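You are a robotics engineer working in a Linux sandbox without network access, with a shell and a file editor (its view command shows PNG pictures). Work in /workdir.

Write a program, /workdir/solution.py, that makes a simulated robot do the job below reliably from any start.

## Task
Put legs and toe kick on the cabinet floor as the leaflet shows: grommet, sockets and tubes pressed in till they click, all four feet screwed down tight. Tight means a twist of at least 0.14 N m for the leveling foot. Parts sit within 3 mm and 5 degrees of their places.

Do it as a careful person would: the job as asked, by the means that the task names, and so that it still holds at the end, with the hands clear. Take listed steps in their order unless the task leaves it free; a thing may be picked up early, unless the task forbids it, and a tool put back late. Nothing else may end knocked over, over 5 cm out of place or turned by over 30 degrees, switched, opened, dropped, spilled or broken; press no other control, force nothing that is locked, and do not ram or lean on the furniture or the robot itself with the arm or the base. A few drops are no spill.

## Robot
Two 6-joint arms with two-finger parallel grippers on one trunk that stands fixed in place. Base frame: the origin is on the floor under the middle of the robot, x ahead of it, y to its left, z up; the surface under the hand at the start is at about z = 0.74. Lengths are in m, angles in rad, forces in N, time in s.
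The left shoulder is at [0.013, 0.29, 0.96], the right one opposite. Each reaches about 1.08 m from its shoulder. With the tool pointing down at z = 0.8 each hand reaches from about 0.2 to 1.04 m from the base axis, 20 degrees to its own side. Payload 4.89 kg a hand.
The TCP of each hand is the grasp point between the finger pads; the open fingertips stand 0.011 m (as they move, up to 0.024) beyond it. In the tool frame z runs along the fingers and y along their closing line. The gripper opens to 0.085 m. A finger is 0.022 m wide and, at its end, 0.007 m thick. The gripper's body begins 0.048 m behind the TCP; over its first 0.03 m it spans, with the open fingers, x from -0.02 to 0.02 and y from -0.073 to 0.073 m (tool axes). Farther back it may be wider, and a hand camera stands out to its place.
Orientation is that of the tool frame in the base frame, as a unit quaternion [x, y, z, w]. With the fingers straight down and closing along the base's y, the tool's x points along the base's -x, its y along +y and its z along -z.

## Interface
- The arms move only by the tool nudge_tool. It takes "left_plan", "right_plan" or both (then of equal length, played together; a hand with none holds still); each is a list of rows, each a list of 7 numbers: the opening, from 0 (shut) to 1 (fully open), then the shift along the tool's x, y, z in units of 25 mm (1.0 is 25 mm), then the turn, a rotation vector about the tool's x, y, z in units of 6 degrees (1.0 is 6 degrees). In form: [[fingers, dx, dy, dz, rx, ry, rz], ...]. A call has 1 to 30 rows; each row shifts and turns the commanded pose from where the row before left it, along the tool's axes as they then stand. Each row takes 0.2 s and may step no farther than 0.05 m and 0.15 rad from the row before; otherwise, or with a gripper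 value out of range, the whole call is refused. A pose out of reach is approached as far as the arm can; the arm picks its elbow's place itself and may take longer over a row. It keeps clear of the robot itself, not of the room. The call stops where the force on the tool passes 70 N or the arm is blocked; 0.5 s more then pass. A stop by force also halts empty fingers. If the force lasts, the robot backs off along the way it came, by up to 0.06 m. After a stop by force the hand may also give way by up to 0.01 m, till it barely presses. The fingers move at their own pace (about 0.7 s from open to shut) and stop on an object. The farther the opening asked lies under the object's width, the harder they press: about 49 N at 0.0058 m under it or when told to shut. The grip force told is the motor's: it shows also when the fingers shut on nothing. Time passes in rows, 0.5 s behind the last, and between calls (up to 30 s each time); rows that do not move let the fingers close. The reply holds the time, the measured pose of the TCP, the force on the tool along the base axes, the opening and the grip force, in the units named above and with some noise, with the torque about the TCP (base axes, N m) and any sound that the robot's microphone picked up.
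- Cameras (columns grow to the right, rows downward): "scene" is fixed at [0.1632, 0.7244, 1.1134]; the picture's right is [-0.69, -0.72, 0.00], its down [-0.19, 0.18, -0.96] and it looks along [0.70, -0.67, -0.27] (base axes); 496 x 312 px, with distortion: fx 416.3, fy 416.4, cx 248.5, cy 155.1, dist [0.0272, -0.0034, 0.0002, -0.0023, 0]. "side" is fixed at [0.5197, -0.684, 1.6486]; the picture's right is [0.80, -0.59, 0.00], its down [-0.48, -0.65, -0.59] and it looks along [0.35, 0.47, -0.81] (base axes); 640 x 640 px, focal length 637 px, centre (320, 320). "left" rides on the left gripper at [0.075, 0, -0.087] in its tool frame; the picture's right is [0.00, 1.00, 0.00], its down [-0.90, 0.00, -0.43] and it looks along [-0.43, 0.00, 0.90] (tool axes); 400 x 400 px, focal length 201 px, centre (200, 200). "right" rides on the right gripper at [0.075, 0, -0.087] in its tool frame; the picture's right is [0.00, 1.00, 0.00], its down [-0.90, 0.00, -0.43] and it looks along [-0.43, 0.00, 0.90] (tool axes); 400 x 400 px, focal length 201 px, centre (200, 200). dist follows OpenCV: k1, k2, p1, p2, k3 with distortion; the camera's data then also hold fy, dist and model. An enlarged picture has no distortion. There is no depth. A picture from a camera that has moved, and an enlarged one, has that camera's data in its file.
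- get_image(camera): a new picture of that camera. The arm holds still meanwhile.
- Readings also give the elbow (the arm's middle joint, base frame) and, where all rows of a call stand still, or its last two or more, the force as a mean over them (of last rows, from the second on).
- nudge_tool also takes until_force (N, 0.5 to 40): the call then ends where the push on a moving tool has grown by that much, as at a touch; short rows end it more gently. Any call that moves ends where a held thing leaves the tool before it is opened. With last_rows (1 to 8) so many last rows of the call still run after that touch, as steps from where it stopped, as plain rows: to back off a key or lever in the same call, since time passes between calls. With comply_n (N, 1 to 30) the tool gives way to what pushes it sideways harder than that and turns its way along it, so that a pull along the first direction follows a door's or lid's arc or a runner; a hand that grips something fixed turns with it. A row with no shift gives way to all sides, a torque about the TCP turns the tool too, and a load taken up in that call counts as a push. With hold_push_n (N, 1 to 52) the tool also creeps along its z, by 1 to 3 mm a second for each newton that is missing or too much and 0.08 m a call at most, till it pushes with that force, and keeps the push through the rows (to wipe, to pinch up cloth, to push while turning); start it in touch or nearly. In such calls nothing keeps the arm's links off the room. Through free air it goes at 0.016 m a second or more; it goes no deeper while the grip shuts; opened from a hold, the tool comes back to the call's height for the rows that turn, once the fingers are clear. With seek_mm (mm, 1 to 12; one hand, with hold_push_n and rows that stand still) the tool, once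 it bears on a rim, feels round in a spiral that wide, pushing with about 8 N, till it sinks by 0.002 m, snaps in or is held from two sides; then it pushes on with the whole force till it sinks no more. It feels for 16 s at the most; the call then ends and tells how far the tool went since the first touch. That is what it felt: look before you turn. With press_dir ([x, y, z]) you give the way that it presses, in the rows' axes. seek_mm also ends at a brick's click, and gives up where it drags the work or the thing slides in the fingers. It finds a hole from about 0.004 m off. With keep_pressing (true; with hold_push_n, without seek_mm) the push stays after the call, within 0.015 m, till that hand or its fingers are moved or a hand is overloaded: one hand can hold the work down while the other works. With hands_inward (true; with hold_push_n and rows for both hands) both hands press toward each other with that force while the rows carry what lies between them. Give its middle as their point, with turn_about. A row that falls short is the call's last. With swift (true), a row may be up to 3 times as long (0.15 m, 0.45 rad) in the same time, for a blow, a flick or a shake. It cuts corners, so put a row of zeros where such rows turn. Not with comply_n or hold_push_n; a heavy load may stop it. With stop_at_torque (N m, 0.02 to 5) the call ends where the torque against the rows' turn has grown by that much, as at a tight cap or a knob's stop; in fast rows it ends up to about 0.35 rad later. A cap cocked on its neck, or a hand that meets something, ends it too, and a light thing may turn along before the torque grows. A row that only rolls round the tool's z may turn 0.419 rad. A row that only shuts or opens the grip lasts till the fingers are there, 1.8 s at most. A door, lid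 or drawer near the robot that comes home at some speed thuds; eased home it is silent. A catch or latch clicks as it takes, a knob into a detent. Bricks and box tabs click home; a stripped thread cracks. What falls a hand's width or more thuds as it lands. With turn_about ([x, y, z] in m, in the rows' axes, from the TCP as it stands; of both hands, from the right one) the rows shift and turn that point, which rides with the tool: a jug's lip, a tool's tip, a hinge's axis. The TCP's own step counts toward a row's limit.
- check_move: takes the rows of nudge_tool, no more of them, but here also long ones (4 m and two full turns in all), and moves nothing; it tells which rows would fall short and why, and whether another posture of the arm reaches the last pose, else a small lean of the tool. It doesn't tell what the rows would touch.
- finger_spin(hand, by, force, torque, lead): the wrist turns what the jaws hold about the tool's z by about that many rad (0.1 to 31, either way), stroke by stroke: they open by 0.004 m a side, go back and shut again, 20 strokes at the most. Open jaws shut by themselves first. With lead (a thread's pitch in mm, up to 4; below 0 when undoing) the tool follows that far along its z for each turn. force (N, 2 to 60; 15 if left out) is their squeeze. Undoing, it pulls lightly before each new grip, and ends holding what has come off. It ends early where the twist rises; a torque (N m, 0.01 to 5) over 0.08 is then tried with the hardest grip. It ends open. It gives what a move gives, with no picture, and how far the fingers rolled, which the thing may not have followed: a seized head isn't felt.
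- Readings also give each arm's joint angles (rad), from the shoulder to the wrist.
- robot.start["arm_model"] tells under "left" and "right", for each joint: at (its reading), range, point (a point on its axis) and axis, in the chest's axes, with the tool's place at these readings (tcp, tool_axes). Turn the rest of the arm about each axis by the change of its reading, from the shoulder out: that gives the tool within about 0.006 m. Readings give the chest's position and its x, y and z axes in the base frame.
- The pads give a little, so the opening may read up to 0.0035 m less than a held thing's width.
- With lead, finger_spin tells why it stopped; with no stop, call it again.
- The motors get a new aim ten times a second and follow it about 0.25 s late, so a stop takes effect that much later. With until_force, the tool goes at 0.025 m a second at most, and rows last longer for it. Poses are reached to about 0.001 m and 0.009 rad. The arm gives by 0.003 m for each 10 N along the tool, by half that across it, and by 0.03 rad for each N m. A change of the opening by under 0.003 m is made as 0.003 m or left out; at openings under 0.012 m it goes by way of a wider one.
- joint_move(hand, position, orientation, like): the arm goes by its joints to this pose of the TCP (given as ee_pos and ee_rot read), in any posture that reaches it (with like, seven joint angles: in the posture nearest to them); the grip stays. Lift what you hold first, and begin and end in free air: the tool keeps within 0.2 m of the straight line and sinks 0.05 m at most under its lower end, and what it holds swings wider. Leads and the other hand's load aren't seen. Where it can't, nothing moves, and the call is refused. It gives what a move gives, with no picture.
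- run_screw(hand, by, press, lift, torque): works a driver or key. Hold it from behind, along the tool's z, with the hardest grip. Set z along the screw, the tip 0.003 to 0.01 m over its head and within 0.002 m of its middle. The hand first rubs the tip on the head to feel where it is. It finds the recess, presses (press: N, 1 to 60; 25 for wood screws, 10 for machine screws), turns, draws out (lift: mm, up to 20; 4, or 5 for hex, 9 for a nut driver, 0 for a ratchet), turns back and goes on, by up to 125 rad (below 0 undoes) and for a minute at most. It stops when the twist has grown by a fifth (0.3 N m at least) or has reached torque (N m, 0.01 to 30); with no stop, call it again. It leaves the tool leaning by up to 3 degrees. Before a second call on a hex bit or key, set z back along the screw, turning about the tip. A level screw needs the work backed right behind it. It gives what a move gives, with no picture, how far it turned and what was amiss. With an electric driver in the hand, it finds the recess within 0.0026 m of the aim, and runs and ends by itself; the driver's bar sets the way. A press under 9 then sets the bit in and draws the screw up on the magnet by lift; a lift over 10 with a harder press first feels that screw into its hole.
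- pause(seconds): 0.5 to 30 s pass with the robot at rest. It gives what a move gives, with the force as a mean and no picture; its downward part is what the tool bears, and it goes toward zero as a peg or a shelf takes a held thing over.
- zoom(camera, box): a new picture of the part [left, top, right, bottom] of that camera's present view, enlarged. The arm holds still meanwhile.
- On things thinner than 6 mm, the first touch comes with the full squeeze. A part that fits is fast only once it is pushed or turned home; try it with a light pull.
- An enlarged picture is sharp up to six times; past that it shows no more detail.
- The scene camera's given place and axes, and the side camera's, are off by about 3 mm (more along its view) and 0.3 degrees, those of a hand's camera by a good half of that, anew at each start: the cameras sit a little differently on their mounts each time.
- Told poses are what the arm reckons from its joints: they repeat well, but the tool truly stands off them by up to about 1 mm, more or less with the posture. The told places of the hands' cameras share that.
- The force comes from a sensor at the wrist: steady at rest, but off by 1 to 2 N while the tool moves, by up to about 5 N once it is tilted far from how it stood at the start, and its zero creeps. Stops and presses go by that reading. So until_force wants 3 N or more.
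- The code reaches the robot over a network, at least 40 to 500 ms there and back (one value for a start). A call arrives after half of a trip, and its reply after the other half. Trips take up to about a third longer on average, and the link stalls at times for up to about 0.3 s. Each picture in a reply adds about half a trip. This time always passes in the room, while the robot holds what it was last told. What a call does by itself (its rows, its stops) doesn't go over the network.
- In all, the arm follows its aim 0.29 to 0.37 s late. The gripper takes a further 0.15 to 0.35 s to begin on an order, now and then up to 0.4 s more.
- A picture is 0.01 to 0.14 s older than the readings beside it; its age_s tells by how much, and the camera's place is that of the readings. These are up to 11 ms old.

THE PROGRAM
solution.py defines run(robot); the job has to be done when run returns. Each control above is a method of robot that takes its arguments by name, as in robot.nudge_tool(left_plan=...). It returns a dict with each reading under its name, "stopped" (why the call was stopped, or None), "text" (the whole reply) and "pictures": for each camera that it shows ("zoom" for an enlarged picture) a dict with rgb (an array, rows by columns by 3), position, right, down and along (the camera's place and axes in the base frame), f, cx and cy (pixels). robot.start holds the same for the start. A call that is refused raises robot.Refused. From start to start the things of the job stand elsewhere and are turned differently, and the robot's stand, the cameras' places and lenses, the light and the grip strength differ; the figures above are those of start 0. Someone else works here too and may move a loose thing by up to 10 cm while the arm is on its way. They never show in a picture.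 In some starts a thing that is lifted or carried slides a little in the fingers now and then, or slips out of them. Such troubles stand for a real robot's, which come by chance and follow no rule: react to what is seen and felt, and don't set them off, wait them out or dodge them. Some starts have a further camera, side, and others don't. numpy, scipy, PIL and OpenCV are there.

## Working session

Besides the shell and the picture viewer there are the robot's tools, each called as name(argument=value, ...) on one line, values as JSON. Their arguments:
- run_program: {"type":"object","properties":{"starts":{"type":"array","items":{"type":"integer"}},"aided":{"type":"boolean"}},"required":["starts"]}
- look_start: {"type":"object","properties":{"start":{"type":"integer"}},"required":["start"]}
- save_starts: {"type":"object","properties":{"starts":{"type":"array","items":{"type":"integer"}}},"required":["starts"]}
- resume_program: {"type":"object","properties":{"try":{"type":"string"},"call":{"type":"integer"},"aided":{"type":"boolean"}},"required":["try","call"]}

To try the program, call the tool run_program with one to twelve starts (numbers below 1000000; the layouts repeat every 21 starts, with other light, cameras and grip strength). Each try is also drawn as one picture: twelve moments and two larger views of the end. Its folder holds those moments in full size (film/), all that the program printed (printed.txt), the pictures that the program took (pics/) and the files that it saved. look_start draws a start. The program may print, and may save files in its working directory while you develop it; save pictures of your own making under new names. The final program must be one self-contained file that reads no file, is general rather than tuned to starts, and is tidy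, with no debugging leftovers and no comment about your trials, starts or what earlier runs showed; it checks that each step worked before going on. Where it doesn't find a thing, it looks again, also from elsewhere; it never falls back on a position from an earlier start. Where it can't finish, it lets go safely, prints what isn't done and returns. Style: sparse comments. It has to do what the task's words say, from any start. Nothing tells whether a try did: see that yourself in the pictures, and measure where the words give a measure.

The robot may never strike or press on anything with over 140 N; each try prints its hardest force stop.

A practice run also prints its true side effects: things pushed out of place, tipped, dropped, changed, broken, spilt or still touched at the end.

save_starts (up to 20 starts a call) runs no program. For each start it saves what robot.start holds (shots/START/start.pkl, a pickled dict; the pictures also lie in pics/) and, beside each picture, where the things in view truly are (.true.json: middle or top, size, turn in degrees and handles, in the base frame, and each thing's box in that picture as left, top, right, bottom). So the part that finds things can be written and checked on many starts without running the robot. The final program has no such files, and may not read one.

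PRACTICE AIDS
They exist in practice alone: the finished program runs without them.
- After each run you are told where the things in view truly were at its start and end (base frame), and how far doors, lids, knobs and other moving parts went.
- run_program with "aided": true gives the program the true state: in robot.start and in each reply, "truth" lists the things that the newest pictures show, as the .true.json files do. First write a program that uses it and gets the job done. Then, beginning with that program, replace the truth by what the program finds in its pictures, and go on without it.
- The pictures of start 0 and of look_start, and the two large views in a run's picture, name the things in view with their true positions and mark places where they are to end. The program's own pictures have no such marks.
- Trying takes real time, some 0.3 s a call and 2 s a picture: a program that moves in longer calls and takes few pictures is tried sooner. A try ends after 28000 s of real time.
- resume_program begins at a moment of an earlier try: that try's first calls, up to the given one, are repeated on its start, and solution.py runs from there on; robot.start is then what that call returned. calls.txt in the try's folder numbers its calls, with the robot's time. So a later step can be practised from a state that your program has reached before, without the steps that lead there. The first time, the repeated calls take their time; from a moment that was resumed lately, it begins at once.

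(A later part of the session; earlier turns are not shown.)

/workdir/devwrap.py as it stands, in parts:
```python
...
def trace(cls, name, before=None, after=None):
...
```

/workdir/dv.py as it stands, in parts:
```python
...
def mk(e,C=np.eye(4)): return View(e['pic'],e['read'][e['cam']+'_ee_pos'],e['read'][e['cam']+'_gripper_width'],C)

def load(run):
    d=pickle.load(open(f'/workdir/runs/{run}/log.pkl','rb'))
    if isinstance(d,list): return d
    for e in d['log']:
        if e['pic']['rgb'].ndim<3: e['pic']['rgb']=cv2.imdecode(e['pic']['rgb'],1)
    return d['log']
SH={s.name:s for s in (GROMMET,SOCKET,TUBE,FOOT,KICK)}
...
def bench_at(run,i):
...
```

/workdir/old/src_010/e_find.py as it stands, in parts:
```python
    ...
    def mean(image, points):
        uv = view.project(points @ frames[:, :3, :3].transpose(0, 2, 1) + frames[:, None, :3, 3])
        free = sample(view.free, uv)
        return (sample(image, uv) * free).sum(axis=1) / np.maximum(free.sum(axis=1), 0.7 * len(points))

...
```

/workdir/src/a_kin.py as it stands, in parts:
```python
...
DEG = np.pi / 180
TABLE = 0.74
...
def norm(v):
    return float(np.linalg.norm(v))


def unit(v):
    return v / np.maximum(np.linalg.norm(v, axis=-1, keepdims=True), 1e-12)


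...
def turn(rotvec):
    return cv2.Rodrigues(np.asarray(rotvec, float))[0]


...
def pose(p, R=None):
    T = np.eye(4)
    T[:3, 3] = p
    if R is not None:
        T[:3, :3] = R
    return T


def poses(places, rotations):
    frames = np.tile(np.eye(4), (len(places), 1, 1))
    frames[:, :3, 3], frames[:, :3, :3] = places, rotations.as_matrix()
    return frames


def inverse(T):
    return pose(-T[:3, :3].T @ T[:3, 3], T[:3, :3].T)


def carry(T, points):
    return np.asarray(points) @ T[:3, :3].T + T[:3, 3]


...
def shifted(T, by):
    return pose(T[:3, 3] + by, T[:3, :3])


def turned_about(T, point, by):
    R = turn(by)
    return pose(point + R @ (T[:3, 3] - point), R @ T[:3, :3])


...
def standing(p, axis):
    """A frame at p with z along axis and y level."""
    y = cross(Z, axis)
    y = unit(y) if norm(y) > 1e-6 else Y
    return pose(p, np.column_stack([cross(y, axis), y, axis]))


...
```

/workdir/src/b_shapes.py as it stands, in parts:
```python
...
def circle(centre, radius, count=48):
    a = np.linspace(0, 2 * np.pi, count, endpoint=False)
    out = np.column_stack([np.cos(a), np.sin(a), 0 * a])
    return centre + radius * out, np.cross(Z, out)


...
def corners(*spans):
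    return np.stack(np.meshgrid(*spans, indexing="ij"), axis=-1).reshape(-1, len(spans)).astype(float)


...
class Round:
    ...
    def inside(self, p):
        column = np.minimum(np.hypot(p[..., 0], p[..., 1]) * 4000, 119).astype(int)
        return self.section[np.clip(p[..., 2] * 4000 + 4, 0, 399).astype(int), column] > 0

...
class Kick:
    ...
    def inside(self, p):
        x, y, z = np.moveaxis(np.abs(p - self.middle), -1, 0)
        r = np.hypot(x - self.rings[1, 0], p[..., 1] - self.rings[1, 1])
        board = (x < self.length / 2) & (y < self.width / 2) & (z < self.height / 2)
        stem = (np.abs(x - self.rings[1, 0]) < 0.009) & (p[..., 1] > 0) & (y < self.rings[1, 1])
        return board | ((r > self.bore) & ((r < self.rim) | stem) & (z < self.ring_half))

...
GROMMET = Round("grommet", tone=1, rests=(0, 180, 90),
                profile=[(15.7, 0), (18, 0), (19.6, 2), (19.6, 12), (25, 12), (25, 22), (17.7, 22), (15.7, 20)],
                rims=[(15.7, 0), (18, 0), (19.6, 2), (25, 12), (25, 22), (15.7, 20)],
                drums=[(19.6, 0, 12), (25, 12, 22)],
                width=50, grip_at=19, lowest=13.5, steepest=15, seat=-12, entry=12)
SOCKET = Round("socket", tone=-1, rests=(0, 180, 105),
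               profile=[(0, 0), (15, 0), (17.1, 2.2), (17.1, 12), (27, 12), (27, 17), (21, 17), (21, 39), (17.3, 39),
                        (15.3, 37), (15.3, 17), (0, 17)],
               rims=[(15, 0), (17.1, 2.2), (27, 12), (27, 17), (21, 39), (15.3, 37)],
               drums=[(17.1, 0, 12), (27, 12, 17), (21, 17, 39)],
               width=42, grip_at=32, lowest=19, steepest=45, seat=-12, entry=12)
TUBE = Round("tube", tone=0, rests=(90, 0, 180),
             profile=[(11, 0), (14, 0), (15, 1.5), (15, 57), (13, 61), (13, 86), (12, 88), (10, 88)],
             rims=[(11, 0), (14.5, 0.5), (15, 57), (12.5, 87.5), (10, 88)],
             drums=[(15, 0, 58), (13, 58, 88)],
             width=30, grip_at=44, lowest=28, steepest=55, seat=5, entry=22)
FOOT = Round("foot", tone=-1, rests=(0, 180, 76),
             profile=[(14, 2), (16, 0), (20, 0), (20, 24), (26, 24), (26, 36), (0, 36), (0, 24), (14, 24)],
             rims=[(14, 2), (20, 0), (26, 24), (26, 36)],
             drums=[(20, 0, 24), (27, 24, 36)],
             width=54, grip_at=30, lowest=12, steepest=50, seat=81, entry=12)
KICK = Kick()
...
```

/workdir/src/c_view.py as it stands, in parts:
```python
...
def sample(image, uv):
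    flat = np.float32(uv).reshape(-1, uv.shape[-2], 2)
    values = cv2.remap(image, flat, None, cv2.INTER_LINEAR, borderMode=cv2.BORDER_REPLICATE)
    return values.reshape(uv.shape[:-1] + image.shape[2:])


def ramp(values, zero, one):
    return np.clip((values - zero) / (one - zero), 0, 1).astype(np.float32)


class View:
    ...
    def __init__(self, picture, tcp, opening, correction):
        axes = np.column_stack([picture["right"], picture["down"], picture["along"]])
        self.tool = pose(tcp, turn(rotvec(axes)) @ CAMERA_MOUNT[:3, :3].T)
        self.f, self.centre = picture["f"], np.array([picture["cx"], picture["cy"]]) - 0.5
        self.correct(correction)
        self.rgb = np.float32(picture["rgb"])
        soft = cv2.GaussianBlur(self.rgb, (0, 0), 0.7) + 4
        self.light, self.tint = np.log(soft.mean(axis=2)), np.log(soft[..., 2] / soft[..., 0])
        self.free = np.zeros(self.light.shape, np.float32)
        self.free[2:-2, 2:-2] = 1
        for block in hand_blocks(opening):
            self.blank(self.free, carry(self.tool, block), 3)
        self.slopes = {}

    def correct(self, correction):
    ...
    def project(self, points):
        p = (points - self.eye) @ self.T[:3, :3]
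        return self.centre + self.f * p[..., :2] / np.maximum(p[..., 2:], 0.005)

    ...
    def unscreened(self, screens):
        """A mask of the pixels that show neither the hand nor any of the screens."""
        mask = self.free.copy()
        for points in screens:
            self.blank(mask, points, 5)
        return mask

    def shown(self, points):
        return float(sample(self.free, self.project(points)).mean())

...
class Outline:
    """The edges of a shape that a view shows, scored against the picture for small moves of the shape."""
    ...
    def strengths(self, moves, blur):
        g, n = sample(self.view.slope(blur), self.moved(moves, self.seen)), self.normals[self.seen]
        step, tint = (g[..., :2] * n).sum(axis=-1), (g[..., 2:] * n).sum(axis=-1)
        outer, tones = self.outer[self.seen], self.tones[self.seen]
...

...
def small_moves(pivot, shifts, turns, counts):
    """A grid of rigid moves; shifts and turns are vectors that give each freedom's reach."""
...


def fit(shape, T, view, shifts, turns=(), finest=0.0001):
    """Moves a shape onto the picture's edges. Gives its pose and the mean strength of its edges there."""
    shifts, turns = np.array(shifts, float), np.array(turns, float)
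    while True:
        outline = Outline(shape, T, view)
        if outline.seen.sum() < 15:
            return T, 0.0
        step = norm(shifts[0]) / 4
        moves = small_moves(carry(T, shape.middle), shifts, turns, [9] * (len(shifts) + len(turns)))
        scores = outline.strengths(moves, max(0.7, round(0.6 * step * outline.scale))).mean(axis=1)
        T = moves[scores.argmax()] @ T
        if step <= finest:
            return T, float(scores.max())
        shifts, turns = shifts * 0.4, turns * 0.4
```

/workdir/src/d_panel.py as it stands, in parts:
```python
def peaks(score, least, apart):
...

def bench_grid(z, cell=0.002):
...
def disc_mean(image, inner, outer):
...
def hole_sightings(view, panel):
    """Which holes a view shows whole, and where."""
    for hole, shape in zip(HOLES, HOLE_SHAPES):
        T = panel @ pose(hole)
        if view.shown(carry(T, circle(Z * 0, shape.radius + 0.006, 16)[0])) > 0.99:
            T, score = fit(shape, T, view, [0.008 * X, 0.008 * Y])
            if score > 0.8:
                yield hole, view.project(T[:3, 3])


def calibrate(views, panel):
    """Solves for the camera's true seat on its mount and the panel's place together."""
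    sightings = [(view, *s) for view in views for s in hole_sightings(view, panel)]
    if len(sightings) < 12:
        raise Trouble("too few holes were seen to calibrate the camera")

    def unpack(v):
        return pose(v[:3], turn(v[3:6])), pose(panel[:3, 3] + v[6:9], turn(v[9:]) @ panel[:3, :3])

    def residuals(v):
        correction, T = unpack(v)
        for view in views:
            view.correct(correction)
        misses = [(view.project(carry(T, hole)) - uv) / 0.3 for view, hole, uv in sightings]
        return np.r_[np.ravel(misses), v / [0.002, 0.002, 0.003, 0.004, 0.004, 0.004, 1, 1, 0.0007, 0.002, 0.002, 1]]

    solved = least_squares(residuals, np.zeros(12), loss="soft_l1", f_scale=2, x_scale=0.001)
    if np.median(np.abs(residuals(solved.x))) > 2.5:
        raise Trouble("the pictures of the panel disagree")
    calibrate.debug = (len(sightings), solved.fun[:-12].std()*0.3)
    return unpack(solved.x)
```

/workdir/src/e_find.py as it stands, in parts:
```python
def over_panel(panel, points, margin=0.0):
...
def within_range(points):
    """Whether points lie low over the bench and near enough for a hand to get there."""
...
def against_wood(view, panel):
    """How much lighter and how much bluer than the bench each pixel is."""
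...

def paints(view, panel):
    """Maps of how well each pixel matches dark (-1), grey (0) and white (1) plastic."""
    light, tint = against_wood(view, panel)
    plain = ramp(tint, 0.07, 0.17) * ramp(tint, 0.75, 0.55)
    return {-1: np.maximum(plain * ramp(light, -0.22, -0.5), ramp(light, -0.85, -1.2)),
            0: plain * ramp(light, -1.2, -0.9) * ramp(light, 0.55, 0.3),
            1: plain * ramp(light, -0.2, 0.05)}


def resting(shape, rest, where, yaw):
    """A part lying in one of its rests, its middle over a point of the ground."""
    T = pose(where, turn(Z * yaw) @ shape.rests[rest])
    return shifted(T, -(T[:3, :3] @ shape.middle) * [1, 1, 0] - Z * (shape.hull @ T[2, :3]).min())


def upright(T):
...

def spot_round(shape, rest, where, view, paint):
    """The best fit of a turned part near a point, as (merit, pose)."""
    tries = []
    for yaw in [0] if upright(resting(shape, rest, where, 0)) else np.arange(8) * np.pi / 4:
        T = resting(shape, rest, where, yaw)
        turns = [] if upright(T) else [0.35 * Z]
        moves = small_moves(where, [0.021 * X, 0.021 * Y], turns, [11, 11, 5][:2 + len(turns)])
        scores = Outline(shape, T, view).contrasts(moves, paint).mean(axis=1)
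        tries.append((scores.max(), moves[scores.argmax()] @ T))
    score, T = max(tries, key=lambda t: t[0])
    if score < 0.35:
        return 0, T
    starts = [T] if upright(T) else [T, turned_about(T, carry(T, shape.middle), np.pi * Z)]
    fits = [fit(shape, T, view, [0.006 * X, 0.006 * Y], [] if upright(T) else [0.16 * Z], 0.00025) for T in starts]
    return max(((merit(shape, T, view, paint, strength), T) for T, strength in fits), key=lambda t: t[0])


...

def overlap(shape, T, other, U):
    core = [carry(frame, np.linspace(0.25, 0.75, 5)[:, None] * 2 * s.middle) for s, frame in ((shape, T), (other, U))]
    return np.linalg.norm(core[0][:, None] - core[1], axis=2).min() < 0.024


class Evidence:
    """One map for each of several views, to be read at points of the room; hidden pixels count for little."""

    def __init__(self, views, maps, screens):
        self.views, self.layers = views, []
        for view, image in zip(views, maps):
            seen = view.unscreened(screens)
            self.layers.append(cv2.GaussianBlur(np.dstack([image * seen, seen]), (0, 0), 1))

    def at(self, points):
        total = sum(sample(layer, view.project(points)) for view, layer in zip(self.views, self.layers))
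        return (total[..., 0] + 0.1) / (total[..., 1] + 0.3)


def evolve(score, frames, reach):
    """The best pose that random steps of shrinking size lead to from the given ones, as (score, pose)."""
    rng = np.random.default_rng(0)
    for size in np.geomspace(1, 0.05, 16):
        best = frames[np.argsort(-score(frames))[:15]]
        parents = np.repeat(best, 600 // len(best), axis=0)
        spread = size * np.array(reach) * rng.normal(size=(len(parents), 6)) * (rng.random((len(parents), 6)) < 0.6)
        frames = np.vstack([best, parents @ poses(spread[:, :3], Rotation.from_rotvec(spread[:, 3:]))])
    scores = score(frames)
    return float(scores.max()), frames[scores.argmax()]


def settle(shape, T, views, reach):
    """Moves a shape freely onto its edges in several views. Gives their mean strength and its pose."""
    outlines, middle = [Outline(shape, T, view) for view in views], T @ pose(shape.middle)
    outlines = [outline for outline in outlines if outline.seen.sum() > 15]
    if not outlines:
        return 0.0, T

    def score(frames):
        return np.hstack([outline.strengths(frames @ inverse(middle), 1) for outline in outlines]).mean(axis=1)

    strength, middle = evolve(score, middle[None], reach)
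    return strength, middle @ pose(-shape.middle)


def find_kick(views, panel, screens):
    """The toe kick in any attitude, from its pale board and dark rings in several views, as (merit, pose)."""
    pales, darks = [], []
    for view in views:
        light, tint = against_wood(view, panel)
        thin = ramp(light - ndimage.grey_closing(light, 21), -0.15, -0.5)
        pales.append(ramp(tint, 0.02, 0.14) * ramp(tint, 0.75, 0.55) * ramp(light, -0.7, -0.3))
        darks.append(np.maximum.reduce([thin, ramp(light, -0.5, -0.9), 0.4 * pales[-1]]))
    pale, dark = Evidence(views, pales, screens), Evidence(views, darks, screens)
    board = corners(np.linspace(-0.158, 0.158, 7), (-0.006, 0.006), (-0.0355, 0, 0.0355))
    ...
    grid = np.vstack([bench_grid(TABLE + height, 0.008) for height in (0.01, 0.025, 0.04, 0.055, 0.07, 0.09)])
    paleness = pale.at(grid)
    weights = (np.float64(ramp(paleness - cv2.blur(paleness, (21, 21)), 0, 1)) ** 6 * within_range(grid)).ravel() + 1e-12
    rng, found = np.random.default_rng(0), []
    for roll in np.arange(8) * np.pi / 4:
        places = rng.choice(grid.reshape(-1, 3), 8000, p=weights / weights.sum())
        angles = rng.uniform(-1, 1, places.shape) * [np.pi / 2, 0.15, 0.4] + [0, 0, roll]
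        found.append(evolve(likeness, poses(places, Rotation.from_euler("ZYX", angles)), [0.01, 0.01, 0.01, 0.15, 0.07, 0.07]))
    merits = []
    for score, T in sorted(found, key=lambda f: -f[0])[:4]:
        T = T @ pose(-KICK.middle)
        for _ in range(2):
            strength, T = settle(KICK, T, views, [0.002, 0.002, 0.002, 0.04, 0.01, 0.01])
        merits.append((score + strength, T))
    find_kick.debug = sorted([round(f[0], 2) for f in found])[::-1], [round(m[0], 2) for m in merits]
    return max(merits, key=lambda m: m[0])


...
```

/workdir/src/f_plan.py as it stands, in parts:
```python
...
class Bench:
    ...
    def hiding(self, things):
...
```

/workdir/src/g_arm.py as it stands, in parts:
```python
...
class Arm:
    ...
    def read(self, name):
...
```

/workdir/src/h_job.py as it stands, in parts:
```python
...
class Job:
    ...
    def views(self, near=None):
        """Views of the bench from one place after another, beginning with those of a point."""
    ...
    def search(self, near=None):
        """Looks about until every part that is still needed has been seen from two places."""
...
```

```bash
cd /workdir && python3 - <<'E'
import re
p='src/c_view.py'; s=open(p).read()
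old=s[s.index('def fit(shape'):]
new='''def outlines_in(views, shape, T):
    return [outline for view in views if (outline := Outline(shape, T, view)).seen.sum() >= 15]


def fit(shape, T, views, shifts, turns=(), finest=0.0001):
    """Moves a shape onto its edges in the pictures. Gives their mean strength there and its pose."""
    shifts, turns = np.array(shifts, float), np.array(turns, float)
    while outlines := outlines_in(views, shape, T):
        step = norm(shifts[0]) / 4
        moves = small_moves(carry(T, shape.middle), shifts, turns, [9] * (len(shifts) + len(turns)))
        blurs = [max(0.7, round(0.6 * step * outline.scale)) for outline in outlines]
        scores = np.hstack([outline.strengths(moves, blur) for outline, blur in zip(outlines, blurs)]).mean(axis=1)
        T = moves[scores.argmax()] @ T
        if step <= finest:
            return float(scores.max()), T
        shifts, turns = shifts * 0.4, turns * 0.4
    return 0.0, T


def evolve(score, frames, reach):
    """The best pose that random steps of shrinking size lead to from the given ones, as (score, pose)."""
    rng = np.random.default_rng(0)
    for size in np.geomspace(1, 0.05, 16):
        best = frames[np.argsort(-score(frames))[:15]]
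        parents = np.repeat(best, 600 // len(best), axis=0)
        spread = size * np.array(reach) * rng.normal(size=(len(parents), 6)) * (rng.random((len(parents), 6)) < 0.6)
        frames = np.vstack([best, parents @ poses(spread[:, :3], Rotation.from_rotvec(spread[:, 3:]))])
    scores = score(frames)
    return float(scores.max()), frames[scores.argmax()]


def settle(shape, T, views, reach):
    """Like fit, but the shape may move freely."""
    strength = 0.0
    for _ in range(2):
        outlines, middle = outlines_in(views, shape, T), T @ pose(shape.middle)

        def score(frames):
            return np.hstack([outline.strengths(frames @ inverse(middle), 1) for outline in outlines]).mean(axis=1)

        if outlines:
            strength, best = evolve(score, middle[None], reach)
            T = best @ pose(-shape.middle)
    return strength, T
'''
s=s.replace(old,new).replace("        self.slopes = {}\n","        self.slopes, self.paints = {}, {}\n")
open(p,'w').write(s)

p='src/d_panel.py'; s=open(p).read()
s=s.replace("T, score = fit(shape, T, view, [0.008 * X, 0.008 * Y])","score, T = fit(shape, T, [view], [0.008 * X, 0.008 * Y])")
s=s.replace("    calibrate.debug = (len(sightings), solved.fun[:-12].std()*0.3)\n","")
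open(p,'w').write(s)

p='src/e_find.py'; s=open(p).read()
a,b=s.index('def paints('),s.index('def resting(')
s=s[:a]+'''def paints(view, panel):
    """Maps of how well each pixel matches dark (-1), grey (0) and white (1) plastic. The view keeps them."""
    if not view.paints:
        light, tint = against_wood(view, panel)
        plain = ramp(tint, 0.07, 0.17) * ramp(tint, 0.75, 0.55)
        view.paints = {-1: np.maximum(plain * ramp(light, -0.22, -0.5), ramp(light, -0.85, -1.2)),
                       0: plain * ramp(light, -1.2, -0.9) * ramp(light, 0.55, 0.3),
                       1: plain * ramp(light, -0.2, 0.05)}
    return view.paints


'''+s[b:]
a,b=s.index('def spot_round('),s.index('def overlap(')
s=s[:a]+'''def flipped(shape, T):
    """A part turned end for end."""
    return turned_about(T, carry(T, shape.middle), np.pi * (T[:3, 1] if upright(T) else Z))


def merit(shape, T, view):
    """How well a turned part explains a picture: its colour all round, its edges, and an open or shut end."""
    outline, still = Outline(shape, T, view), np.eye(4)[None]
    contrasts = outline.contrasts(still, view.paints[shape.tone])
    if outline.seen.mean() < 0.5 or contrasts.mean() < 0.2:
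        return 0.0
    score = (contrasts.mean() + np.percentile(contrasts, 25)) / 2 + outline.strengths(still, 0.7).mean()
    facing = unit(view.eye - T[:3, 3]) @ T[:3, 2]
    if shape.tone < 0 and abs(facing) > 0.5:
        height = shape.height * (facing > 0)
        rim, core = [sample(view.light, view.project(carry(T, circle(Z * height, r, 24)[0])))
                     for r in (0.0185 if facing > 0 else 0.014, 0.011 if facing > 0 else 0.007)]
        hollow = ramp(np.median(np.abs(rim - core)), 0.05, 0.25)
        score -= abs(hollow - (not shape.inside(Z * abs(height - 0.003))))
    return float(score)


def appraised(shape, T, views):
    return Guess(np.mean([merit(shape, T, view) for view in views]), shape, T)


def best_of(guesses):
    return max(guesses, key=lambda guess: guess.merit)


def slid(shape, T, views, reach=0.006):
    """A turned part, slid on its ground to where it fits the pictures best."""
    T = fit(shape, T, views, [reach * X, reach * Y], [] if upright(T) else [27 * reach * Z], 0.00025)[1]
    return appraised(shape, T, views)


def spot_resting(shape, rest, where, view):
    """The best fit of a turned part in one of its rests near a point."""
    tries = []
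    for yaw in [0] if upright(resting(shape, rest, where, 0)) else np.arange(8) * np.pi / 4:
        T = resting(shape, rest, where, yaw)
        turns = [] if upright(T) else [0.35 * Z]
        moves = small_moves(where, [0.021 * X, 0.021 * Y], turns, [11, 11, 5][:2 + len(turns)])
        scores = Outline(shape, T, view).contrasts(moves, view.paints[shape.tone]).mean(axis=1)
        tries.append(Guess(scores.max(), shape, moves[scores.argmax()] @ T))
    score, _, T = best_of(tries)
    if score < 0.35:
        return Guess(0, shape, T)
    return best_of(slid(shape, U, [view]) for U in ([T] if upright(T) else [T, flipped(shape, T)]))


def spot_slanting(shape, centre, views):
    """The best fit of a turned part at any slant near a point."""
    moves, tries = small_moves(centre, 0.016 * np.eye(3), [], [7, 7, 7]), []
    for k, z in enumerate(np.linspace(-0.99, 0.99, 90)):
        T = standing(centre, turn(Z * 2.4 * k) @ [np.sqrt(1 - z * z), 0, z]) @ pose(-shape.middle)
        scores = sum(Outline(shape, T, view).contrasts(moves, view.paints[shape.tone]).mean(axis=1) for view in views)
        tries.append(Guess(scores.max(), shape, moves[scores.argmax()] @ T))
    starts = [T for _, _, T in sorted(tries, key=lambda guess: -guess.merit)[:3]]
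    starts += [turned_about(T, carry(T, shape.middle), np.pi * T[:3, 1]) for T in starts]
    ends = [settle(shape, T, views, [0.002, 0.002, 0.002, 0.1, 0.1, 0])[1] for T in starts]
    return best_of(appraised(shape, standing(T[:3, 3], T[:3, 2]), views) for T in ends)


def guess_rounds(view, panel, screens, near=None, reach=0.17, tumbled=True):
    """Every turned part that a patch of plastic in a view might be, best first."""
    paint = paints(view, panel)
    grid = bench_grid(TABLE + 0.02)
    uv = view.project(grid)
    seen = sample(view.unscreened(screens), uv) * (np.linalg.norm(grid - view.eye, axis=2) < 0.55)
    plastic = sample(np.maximum.reduce(list(paint.values())), uv) * seen
    blobs = cv2.GaussianBlur(plastic, (0, 0), 7) - 0.8 * disc_mean(plastic, 25, 30)
    wanted = within_range(grid) if near is None else np.linalg.norm((grid - near)[..., :2], axis=2) < reach
    found = []
    for i, j in peaks(blobs * seen * wanted, 0.22, 13)[:25]:
        where = grid[i, j] * [1, 1, 0] + Z * (panel[2, 3] if over_panel(panel, grid[i, j]) else TABLE)
        for shape in (GROMMET, SOCKET, TUBE, FOOT):
            if sample(paint[shape.tone], uv[i - min(i, 8):i + 9, j - min(j, 8):j + 9]).mean() > 0.2:
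                for rest in range(len(shape.rests) if tumbled else 1):
                    guess = spot_resting(shape, rest, where, view)
                    found.append(guess._replace(merit=guess.merit - 0.04 * (rest > 0)))
    return sorted(found, key=lambda guess: -guess.merit)


def distinct(guesses):
    """The convincing guesses that no better one overlaps."""
    kept = []
    for guess in guesses:
        if guess.merit > CONVINCING and not any(overlap(guess, other) for other in kept):
            kept.append(guess)
    return kept


def identify(guesses, views):
    """The turned part that best explains several views of it: one of the guesses, or a part at a slant."""
    guesses = sorted(guesses, key=lambda guess: -guess.merit)
    options = [guess for k, guess in enumerate(guesses) if not any(alike(guess, other, 0.004) for other in guesses[:k])]
    options = [slid(shape, T, views) for _, shape, T in options[:8]]
    best = best_of(options)
    best = best if upright(best.T) else best_of([best, slid(best.shape, flipped(best.shape, best.T), views)])
    for shape in {guess.shape for guess in options if guess.merit > 0.6 * best.merit}:
        slanting = spot_slanting(shape, carry(best.T, best.shape.middle), views)
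        options.append(slanting._replace(merit=slanting.merit - 0.12))
    identify.debug = [best] + options
    return best_of([best] + options)


def alike(one, other, within):
    shift = carry(one.T, one.shape.middle) - carry(other.T, other.shape.middle)
    return one.shape is other.shape and norm(shift) < within and one.T[:3, 2] @ other.T[:3, 2] > 0.98


'''+s[b:]
a,b=s.index('def overlap('),s.index('class Evidence')
s=s[:a]+'''def overlap(one, other):
    cores = [carry(part.T, np.linspace(0.5, 1.5, 5)[:, None] * part.shape.middle) for part in (one, other)]
    return cdist(*cores).min() < 0.024


'''+s[b:]
a,b=s.index('def evolve('),s.index('def find_kick')
s=s[:a]+s[b:]
s=s.replace('''        T = T @ pose(-KICK.middle)
        for _ in range(2):
            strength, T = settle(KICK, T, views, [0.002, 0.002, 0.002, 0.04, 0.01, 0.01])
        merits.append((score + strength, T))
    find_kick.debug = sorted([round(f[0], 2) for f in found])[::-1], [round(m[0], 2) for m in merits]
    return max(merits, key=lambda m: m[0])''','''        strength, T = settle(KICK, T @ pose(-KICK.middle), views, [0.002, 0.002, 0.002, 0.04, 0.01, 0.01])
        guesses.append(Guess(score + strength, KICK, T))
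    return best_of(guesses)''').replace("    merits = []\n","    guesses = []\n").replace("in several views, as (merit, pose).","in several views.")
s='''

Guess = namedtuple("Guess", "merit shape T")
CONVINCING = 1.15
'''+s
open(p,'w').write(s)
E
cat > t12.py <<'E'
# hover views: local fit merit and error
from dv import *
import re,sys
TN={'pipe grommet':GROMMET,'leg socket':SOCKET,'leg tube':TUBE,'leveling foot':FOOT}
rows=[]
for run in sys.argv[1:]:
    L=load(run); tr=open(f'runs/{run}/trace.txt').read().split('\n'); done=set()
    for k,l in enumerate(tr):
        m=re.search(r'= plan \w+ ([a-z ]+) at \[(.*?)\]',l)
        if not m or m[1]=='toe kick': continue
        nxt=next((x for x in tr[k:] if 'LOOK' in x),None)
        if not nxt: continue
        i=int(nxt.split()[-1]); e=L[i]; p=np.array(m[2].split(),float); sh=SH[m[1]]
        T=min([T for n,T,f in e['things'] if n==m[1]],key=lambda T:norm(carry(T,sh.middle)-p))
        t=min([t for t in e['truth'] if TN.get(t['name']) is sh],key=lambda t:norm(t['centre']-p))
        key=(tuple(t['centre']),round(e['read'][e['cam']+'_ee_rot'][3],1))
        if key in done or norm(t['centre']-carry(T,sh.middle))>0.003: continue
        done.add(key)
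        v=mk(e,e['C']); paints(v,e['panel'])
        g=slid(sh,T,[v],0.005); el=np.arcsin(unit(v.eye-p)[2])/DEG
        off=[slid(sh,shifted(T,turn(Z*a)@X*d),[v],0.005).merit for d in (0.014,0.03) for a in (0,2,4)]
        rows.append((m[1],el,g.merit,norm((t['centre']-carry(g.T,sh.middle))[:2])*1000,max(off[:3]),max(off[3:]),Outline(sh,g.T,v).seen.mean(),t['tilt'],run,i))
for name in SH:
  for lo,hi in ((0,35),(35,55),(55,91)):
    R=[r for r in rows if r[0]==name and lo<=r[1]<hi]
    if R:
        A=np.array([r[2:7] for r in R]); w=min(R,key=lambda r:r[2])
        print(f"{name:8} el {lo}-{hi} n={len(R)} merit min/med {A[:,0].min():.2f}/{np.median(A[:,0]):.2f} err med/max {np.median(A[:,1]):.1f}/{A[:,1].max():.1f} off14 med/max {np.median(A[:,2]):.2f}/{A[:,2].max():.2f} off30 {A[:,3].max():.2f} seen {A[:,4].min():.2f}",w[7:])
E
time python3 t12.py $(ls runs | grep -E '^01[12]')
```

```text
grommet  el 35-55 n=1 merit min/med 2.19/2.19 err med/max 0.7/0.7 off14 med/max 1.13/1.13 off30 0.00 seen 1.00 (0, '011_start2', 18)
grommet  el 55-91 n=17 merit min/med 2.34/2.47 err med/max 0.7/1.5 off14 med/max 0.69/1.45 off30 0.00 seen 1.00 (0, '012_start10', 29)
socket   el 0-35 n=2 merit min/med 1.56/1.57 err med/max 1.6/1.9 off14 med/max 1.11/1.15 off30 0.00 seen 1.00 (0, '012_start5', 52)
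socket   el 35-55 n=8 merit min/med 1.37/1.80 err med/max 0.7/2.0 off14 med/max 1.02/1.31 off30 0.00 seen 1.00 (0, '011_start3', 19)
socket   el 55-91 n=44 merit min/med 0.66/1.80 err med/max 0.6/3.1 off14 med/max 0.64/1.22 off30 0.00 seen 1.00 (53, '012_start1', 59)
tube     el 0-35 n=15 merit min/med 1.44/1.68 err med/max 1.0/2.0 off14 med/max 1.63/1.91 off30 1.35 seen 1.00 (90, '012_start6', 40)
tube     el 55-91 n=39 merit min/med 1.39/2.04 err med/max 0.6/1.3 off14 med/max 1.31/1.78 off30 1.03 seen 1.00 (90, '011_start9', 26)
foot     el 35-55 n=4 merit min/med 1.64/1.91 err med/max 0.4/0.7 off14 med/max 0.77/1.06 off30 0.36 seen 1.00 (0, '011_start2', 31)
foot     el 55-91 n=8 merit min/med 1.69/1.82 err med/max 1.0/1.7 off14 med/max 0.87/1.06 off30 0.00 seen 1.00 (0, '011_start2', 32)
real	0m27.967s
user	0m28.202s
sys	0m0.620s
```

```bash
cd /workdir && cat > t13.py <<'E'
# multi-view identify test
from dv import *
import sys,time
TN={'pipe grommet':GROMMET,'leg socket':SOCKET,'leg tube':TUBE,'leveling foot':FOOT}
rng=np.random.default_rng(0)
for run in sys.argv[2:]:
    L=load(run); C={x['cam']:x['C'] for x in L}; cases={}
    panel=L[-1]['panel']
    for i,e in enumerate(L):
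        ax=np.array(e['pic']['along']); eye=np.array(e['pic']['position'])
        for t in e['truth'] or []:
            if t['name'] in TN:
                c=np.array(t['centre'])
                if norm(c-eye)<0.38 and unit(c-eye)@ax>0.8 and unit(eye-c)[2]>0.7 and not any(f and n==TN[t['name']].name and norm(carry(T,TN[t['name']].middle)-c)<0.015 for n,T,f in e['things']):
                    cases.setdefault((t['name'],tuple((c*250).round()),t['tilt']//4),[]).append((i,t,eye))
    odd=[k for k,v in cases.items() if v[0][1]['tilt'] not in (0,90) or (v[0][1]['tilt']==0)==(k[0]=='leg tube')]
    keys=odd+[list(cases)[j] for j in rng.permutation(len(cases))[:int(sys.argv[1])]]
    for key in keys:
        pick=[]; V=[]; sh=TN[key[0]]
        for i,t,eye in sorted(cases[key],key=lambda x:abs(norm(x[2]-x[1]['centre'])-0.27)):
            c=np.array(t['centre'])
            if len(V)<3 and all(norm(eye-p[2])>0.07 for p in pick):
                v=mk(L[i],C[L[i]['cam']])
                if v.shown(c+corners(*[(-.03,.03)]*3))>0.9: pick.append((i,t,eye)); V.append(v)
        if len(V)<2: continue
        t0=time.time(); B=bench_at(run,max(20,pick[0][0])); scr=B.hiding([x for x in B.things if x.fitted or x.shape is KICK])
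        G=[[g for g in guess_rounds(v,panel,scr,c,0.04) if g.merit>0.6] for v in V]
        if not sum(G,[]): print(run,key[0],t['tilt'],'NO GUESS',[p[0] for p in pick]); continue
        g=identify(sum(G,[]),V); D=identify.debug
        sl=max([x for x in D[1:] if not any(abs(x.T[2,2]-R[2,2])<1e-6 for R in x.shape.rests)],key=lambda x:x.merit)
        wrong=max([x.merit for x in D if x.shape is not g.shape or x.T[:3,2]@g.T[:3,2]<0.8]+[0])
        ok=g.shape is sh and abs(np.arccos(g.T[2,2])/DEG-t['tilt'])<5
        print(run[2:],sh.name,t['tilt'],'ok ' if ok else 'BAD',f"{g.shape.name} {np.arccos(g.T[2,2])/DEG:.0f} err {(1000*(c-carry(g.T,g.shape.middle))).round()} rest {D[0].merit:.2f} slant {sl.merit:.2f} other {wrong:.2f} dyaw {(np.arctan2(g.T[1,2],g.T[0,2])/DEG-t['yaw'])%360 if t['tilt'] else 0:.0f} single",[round(x[0].merit,1) if x else 0 for x in G],[p[0] for p in pick],f'{time.time()-t0:.0f}s',flush=True)
E
export OMP_NUM_THREADS=1 OPENBLAS_NUM_THREADS=1; (python3 t13.py 5 012_start1 012_start4 012_start5 012_start6 > o1.txt 2>&1 &  python3 t13.py 5 012_start7 012_start8 012_start10 012_start11 011_start0 > o2.txt 2>&1; wait); cat o1.txt o2.txt | sed 's/_start/s/'
```

```text
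2s1 socket 103 ok  socket 105 err [-1. -0. -0.] rest 1.30 slant 1.18 other 0.99 dyaw 102 single [np.float64(1.2), np.float64(1.4), np.float64(1.2)] [43, 44, 47] 15s
2s1 socket 53 ok  socket 54 err [ 0. -0.  0.] rest 1.16 slant 1.65 other 1.16 dyaw 247 single [np.float64(1.4), np.float64(1.6), np.float64(1.1)] [86, 62, 90] 16s
2s1 socket 0 ok  socket 0 err [ 0. -0. -0.] rest 1.55 slant 1.44 other 1.25 dyaw 0 single [np.float64(1.3), np.float64(1.8), np.float64(1.6)] [8, 6, 34] 18s
2s1 foot 0 ok  foot 0 err [ 0. -0.  0.] rest 1.79 slant 1.66 other 0.96 dyaw 0 single [np.float64(1.7), np.float64(1.8), np.float64(1.8)] [7, 48, 37] 9s
2s1 foot 0 ok  foot 0 err [-0. -0.  0.] rest 1.81 slant 1.69 other 1.04 dyaw 0 single [np.float64(0.8), np.float64(2.1), np.float64(2.3)] [25, 27, 38] 9s
2s4 socket 103 ok  socket 105 err [ 0. -1. -0.] rest 1.42 slant 1.36 other 1.11 dyaw 77 single [np.float64(1.4), np.float64(1.3), np.float64(1.3)] [44, 49, 43] 18s
2s4 socket 0 ok  socket 0 err [-0. -0. -0.] rest 1.88 slant 1.81 other 1.56 dyaw 0 single [np.float64(1.9), np.float64(1.9)] [40, 9] 10s
2s4 socket 103 ok  socket 105 err [ 0. -1. -0.] rest 1.42 slant 1.36 other 1.11 dyaw 77 single [np.float64(1.4), np.float64(1.3), np.float64(1.3)] [44, 49, 43] 17s
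2s4 tube 90 ok  tube 90 err [ 0. -0.  0.] rest 1.89 slant 1.79 other 0.60 dyaw 360 single [np.float64(2.0), np.float64(1.8)] [43, 68] 8s
2s5 socket 105 BAD socket 0 err [41. 30.  6.] rest 0.99 slant 0.94 other 0.83 dyaw 38 single [np.float64(0.9), np.float64(0.9), np.float64(1.1)] [56, 54, 55] 26s
2s5 socket 105 BAD socket 0 err [41. 30.  6.] rest 0.99 slant 0.94 other 0.83 dyaw 38 single [np.float64(0.9), np.float64(0.9), np.float64(1.1)] [56, 54, 55] 29s
2s5 socket 0 ok  socket 0 err [ 0.  1. -0.] rest 1.55 slant 1.47 other 1.36 dyaw 0 single [np.float64(1.6), np.float64(1.5), np.float64(1.5)] [53, 10, 49] 18s
2s6 tube 90 ok  tube 90 err [-1.  1.  0.] rest 1.97 slant 1.88 other 1.77 dyaw 360 single [np.float64(2.1), np.float64(2.1), np.float64(1.8)] [42, 43, 37] 12s
2s6 socket 0 ok  socket 0 err [-1. -0. -0.] rest 1.61 slant 1.37 other 1.43 dyaw 0 single [np.float64(1.8), np.float64(1.5), np.float64(1.6)] [38, 35, 10] 17s
2s6 tube 90 ok  tube 90 err [-0. -0.  0.] rest 1.97 slant 1.85 other 0.22 dyaw 359 single [np.float64(1.9), np.float64(2.0), np.float64(2.0)] [34, 43, 42] 11s
2s6 socket 0 ok  socket 0 err [-0. -0. -0.] rest 1.56 slant 1.46 other 1.13 dyaw 0 single [np.float64(1.4), np.float64(1.7), np.float64(1.6)] [7, 5, 32] 16s
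2s7 socket 0 ok  socket 0 err [ 0.  0. -0.] rest 1.79 slant 1.71 other 1.63 dyaw 0 single [np.float64(1.8), np.float64(1.8)] [23, 27] 10s
2s7 tube 90 ok  tube 90 err [0. 1. 0.] rest 2.08 slant 1.97 other 0.79 dyaw 90 single [np.float64(2.0), np.float64(2.1), np.float64(2.1)] [39, 38, 40] 10s
2s7 socket 0 ok  socket 0 err [ 1.  1. -0.] rest 1.73 slant 1.66 other 1.57 dyaw 0 single [np.float64(1.8), np.float64(1.7)] [29, 23] 10s
2s8 tube 90 ok  tube 90 err [-1. -0.  0.] rest 1.90 slant 1.80 other 0.53 dyaw 360 single [np.float64(1.9), np.float64(1.9)] [27, 23] 8s
2s8 socket 0 ok  socket 0 err [-1. -1. -0.] rest 1.74 slant 1.63 other 1.55 dyaw 0 single [np.float64(1.6), np.float64(1.9)] [10, 22] 11s
2s8 socket 0 ok  socket 0 err [ 0. -1. -0.] rest 1.68 slant 1.58 other 1.43 dyaw 0 single [np.float64(1.7), np.float64(1.7)] [16, 19] 11s
2s10 socket 0 ok  socket 0 err [ 0. -0. -0.] rest 1.68 slant 1.59 other 1.35 dyaw 0 single [np.float64(1.7), np.float64(1.6)] [57, 38] 11s
2s11 tube 90 ok  tube 90 err [0. 0. 0.] rest 2.11 slant 1.98 other 0.42 dyaw 0 single [np.float64(2.1), np.float64(2.1)] [10, 59] 8s
2s11 tube 90 ok  tube 90 err [1. 0. 0.] rest 2.14 slant 2.02 other 0.79 dyaw 270 single [np.float64(2.2), np.float64(2.2), np.float64(2.0)] [40, 41, 42] 11s
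2s11 foot 0 ok  foot 0 err [-0.  0.  0.] rest 1.07 slant 0.94 other 0.66 dyaw 0 single [np.float64(1.8), np.float64(0.7), np.float64(1.4)] [22, 24, 23] 15s
2s11 tube 90 ok  tube 90 err [0. 0. 0.] rest 2.05 slant 1.93 other 0.76 dyaw 271 single [np.float64(2.0), np.float64(2.1), np.float64(2.0)] [49, 50, 55] 11s
2s11 foot 0 ok  foot 0 err [-0. -0.  0.] rest 2.11 slant 2.00 other 1.16 dyaw 0 single [np.float64(2.1), np.float64(2.2)] [32, 34] 6s
1s0 foot 0 BAD foot 34 err [-6. -4.  1.] rest 1.99 slant 2.01 other 1.23 dyaw 0 single [np.float64(2.0), np.float64(1.9)] [1, 37] 12s
1s0 tube 90 ok  tube 90 err [-0. -0.  0.] rest 2.11 slant 2.00 other 0.74 dyaw 360 single [np.float64(2.0), np.float64(2.2)] [23, 20] 7s
```

```bash
cd /workdir && wc -l src/*.py | tail -1 && python3 - <<'E'
from dv import *
L=load('012_start5'); ims=[]
for i in (54,55,56):
    e=L[i]; v=mk(e,e['C']); P=paints(v,e['panel'])
    u=v.project(np.array([0.897,-0.256,0.765])).astype(int); x0,y0=np.clip(u-70,0,260)
    im=np.clip(255*(v.rgb/255)**0.7,0,255).astype(np.uint8)[:,:,::-1]
    ims.append(cv2.resize(im[y0:y0+140,x0:x0+140],(420,420),interpolation=cv2.INTER_CUBIC))
    ims.append(cv2.resize((np.dstack([P[-1],P[0],P[1]])*255).astype(np.uint8)[y0:y0+140,x0:x0+140],(420,420)))
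grid(ims[0::2]+ims[1::2],3)
L=load('011_start0')
for i in (1,37): print([t['centre'] for t in L[i]['truth'] if t['name']=='leveling foot'])
E
```

```text
 1563 total
[[0.875, 0.453, 0.758], [0.652, 0.103, 0.758], [0.846, 0.313, 0.758], [0.746, 0.402, 0.758]]
[[0.875, 0.453, 0.758], [0.901, -0.165, 0.848], [0.846, 0.313, 0.758], [0.899, 0.065, 0.848]]
```

View /workdir/view/a.png

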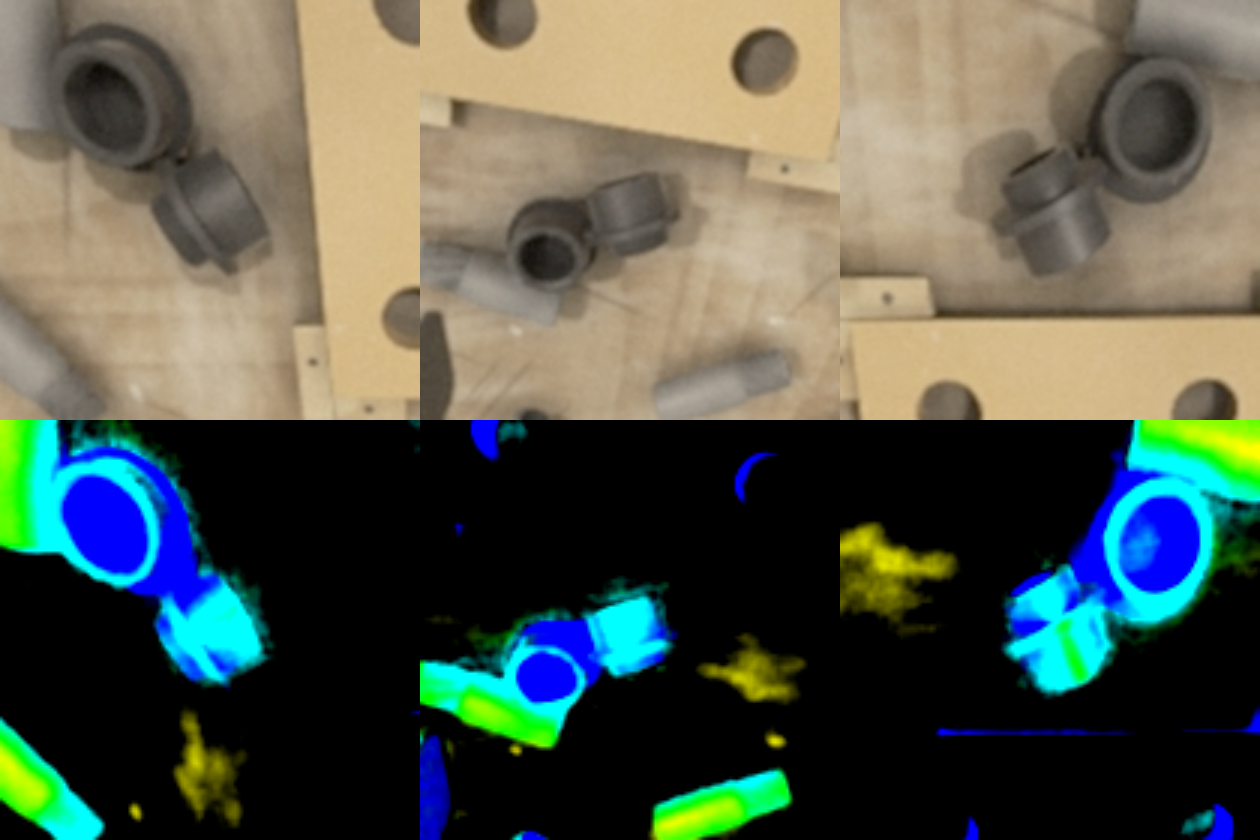

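```bash
cd /workdir && awk '/INSERT/{c++} c==1' runs/012_start11/trace.txt | head -26 | cut -c1-170; grep -h -B1 -E "HEARD" runs/01[12]*/trace.txt | grep -o -E "F \[[^]]*\]" | awk -F, '{gsub(/]/,"",$3); if(NR%2) printf "%d ",$3}' | head -c 900; echo; grep -c "clicked=True" runs/01[12]*/trace.txt | tr '\n' ' '
```

```text
[ 117.7 #64] INSERT 
[ 121.6 #65]   . r 16 o=0  [0.8324, 0.0492, 0.8194] F [0.5, 0.2, -0.6] M [-0.04, 0.03, 0.0] w 0.0488 41.2  
[ 121.6 #65]   LOWER_IN put [0.8321 0.0488 0.7825]
[ 122.8 #66]     . r 2 o=0  [0.832, 0.0489, 0.8063] F [0.5, 0.3, -0.1] M [-0.05, 0.06, 0.02] w 0.0488 41.1  
[ 123.8 #67]     . r 1 o=0  [0.832, 0.0487, 0.8064] F [0.6, 0.6, -0.2] M [-0.09, 0.07, 0.01] w 0.0488 42.1  
[ 125.7 #68]     . r 6 o=0 {'until_force': 5} [0.832, 0.0488, 0.7843] F [0.1, 0.7, 1.1] M [-0.1, 0.01, 0.01] w 0.0488 41.5  stopped in row 6 (right hand): the force on th
[ 125.7 #68]   = lower_in True off [-0.1 -0.   1.8]
[ 125.7 #68]   PRESS 
[ 127.1 #69]     . r 3 o=0  [0.832, 0.0488, 0.7842] F [-1.7, -0.6, 8.5] M [-0.08, 0.05, 0.01] w 0.0488 41.5  
[ 128.4 #70]     . r 3 o=0  [0.8321, 0.0489, 0.7841] F [-4.9, -2.2, 18.6] M [-0.11, 0.04, 0.02] w 0.0488 41.3  
[ 129.8 #71]     . r 3 o=0  [0.8331, 0.0493, 0.7813] F [-2.5, -1.2, 19.0] M [-0.11, 0.03, 0.11] w 0.0477 39.8  
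[ 131.8 #72]     . r 3 o=0  [0.8334, 0.0495, 0.7809] F [-4.4, -1.5, 29.3] M [-0.13, 0.29, 0.01] w 0.0461 41.1  
[ 133.2 #73]     . r 3 o=0  [0.8334, 0.0495, 0.7808] F [-7.0, -3.2, 39.1] M [-0.17, 0.41, 0.03] w 0.0461 41.1  
[ 134.6 #74]     . r 3 o=0  [0.8333, 0.0495, 0.7808] F [-9.0, -4.3, 47.5] M [-0.22, 0.54, 0.03] w 0.0461 40.4  
[ 135.9 #75]     . r 3 o=0  [0.8333, 0.0495, 0.7808] F [-11.3, -5.5, 56.0] M [-0.27, 0.63, 0.03] w 0.0461 41.2  
[ 138.1 #76]     . r 7 o=0  [0.8334, 0.0495, 0.7809] F [-0.9, 0.2, 16.1] M [-0.06, 0.16, 0.02] w 0.0461 40.9  
[ 139.2 #77]     . r 2 o=0  [0.8334, 0.0495, 0.781] F [2.2, 1.9, 4.4] M [-0.01, 0.04, 0.02] w 0.0461 40.2  
[ 140.2 #78]     . r 1 o=0  [0.8332, 0.0493, 0.781] F [1.8, 1.7, 3.0] M [-0.05, 0.03, -0.02] w 0.0461 40.1  
[ 141.7 #79]   . r 1 o=70  [0.8328, 0.049, 0.779] F [0.4, 0.3, 0.0] M [-0.02, 0.02, 0.03] w 0.0704 0.0  
[ 143.5 #80]   . r 5 o=70  [0.8247, 0.0457, 0.8294] F [0.4, 0.3, -0.6] M [-0.04, 0.0, 0.0] w 0.0704 0.0  
[ 143.5 #80] = insert clicked=False
[ 143.5 #80] DONE grommet 0
[ 143.5 #80] PLAN 
[ 143.5 #80] = plan left socket at [ 0.648 -0.192  0.76 ] cost 0.0 lean 0>0 open 0.062 to [0.8999 0.1649 0.746 ] final=True
[ 143.5 #80] CONFIRM 
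[ 155.6 #81]   . r 20 o=70  [0.5816, -0.5002, 1.0301] F [0.5, 0.3, -0.1] M [-0.03, 0.07, 0.03] w 0.0704 0.1  
9 31 27 18 21 25 20 12 33 18 17 25 32 20 16 32 25 21 18 24 18 27 10 25 20 27 30 18 18 8 10 27 11 18 9 10 9 26 18 22 9 18 28 20 23 17 27 8 8 22 29 25 1 23 0 28 21 37 28 38 26 29 18 29 26 37 33 13 25 15 26 26 34 27 27 19 7 11 0 29 22 26 31 16 21 25 36 28 
runs/011_start0/trace.txt:9 runs/011_start2/trace.txt:9 runs/011_start3/trace.txt:9 runs/011_start9/trace.txt:9 runs/012_start1/trace.txt:4 runs/012_start10/trace.txt:7 runs/012_start11/trace.txt:7 runs/012_start4/trace.txt:4 runs/012_start5/trace.txt:2 runs/012_start6/trace.txt:8 runs/012_start7/trace.txt:9 runs/012_start8/trace.txt:8 
```

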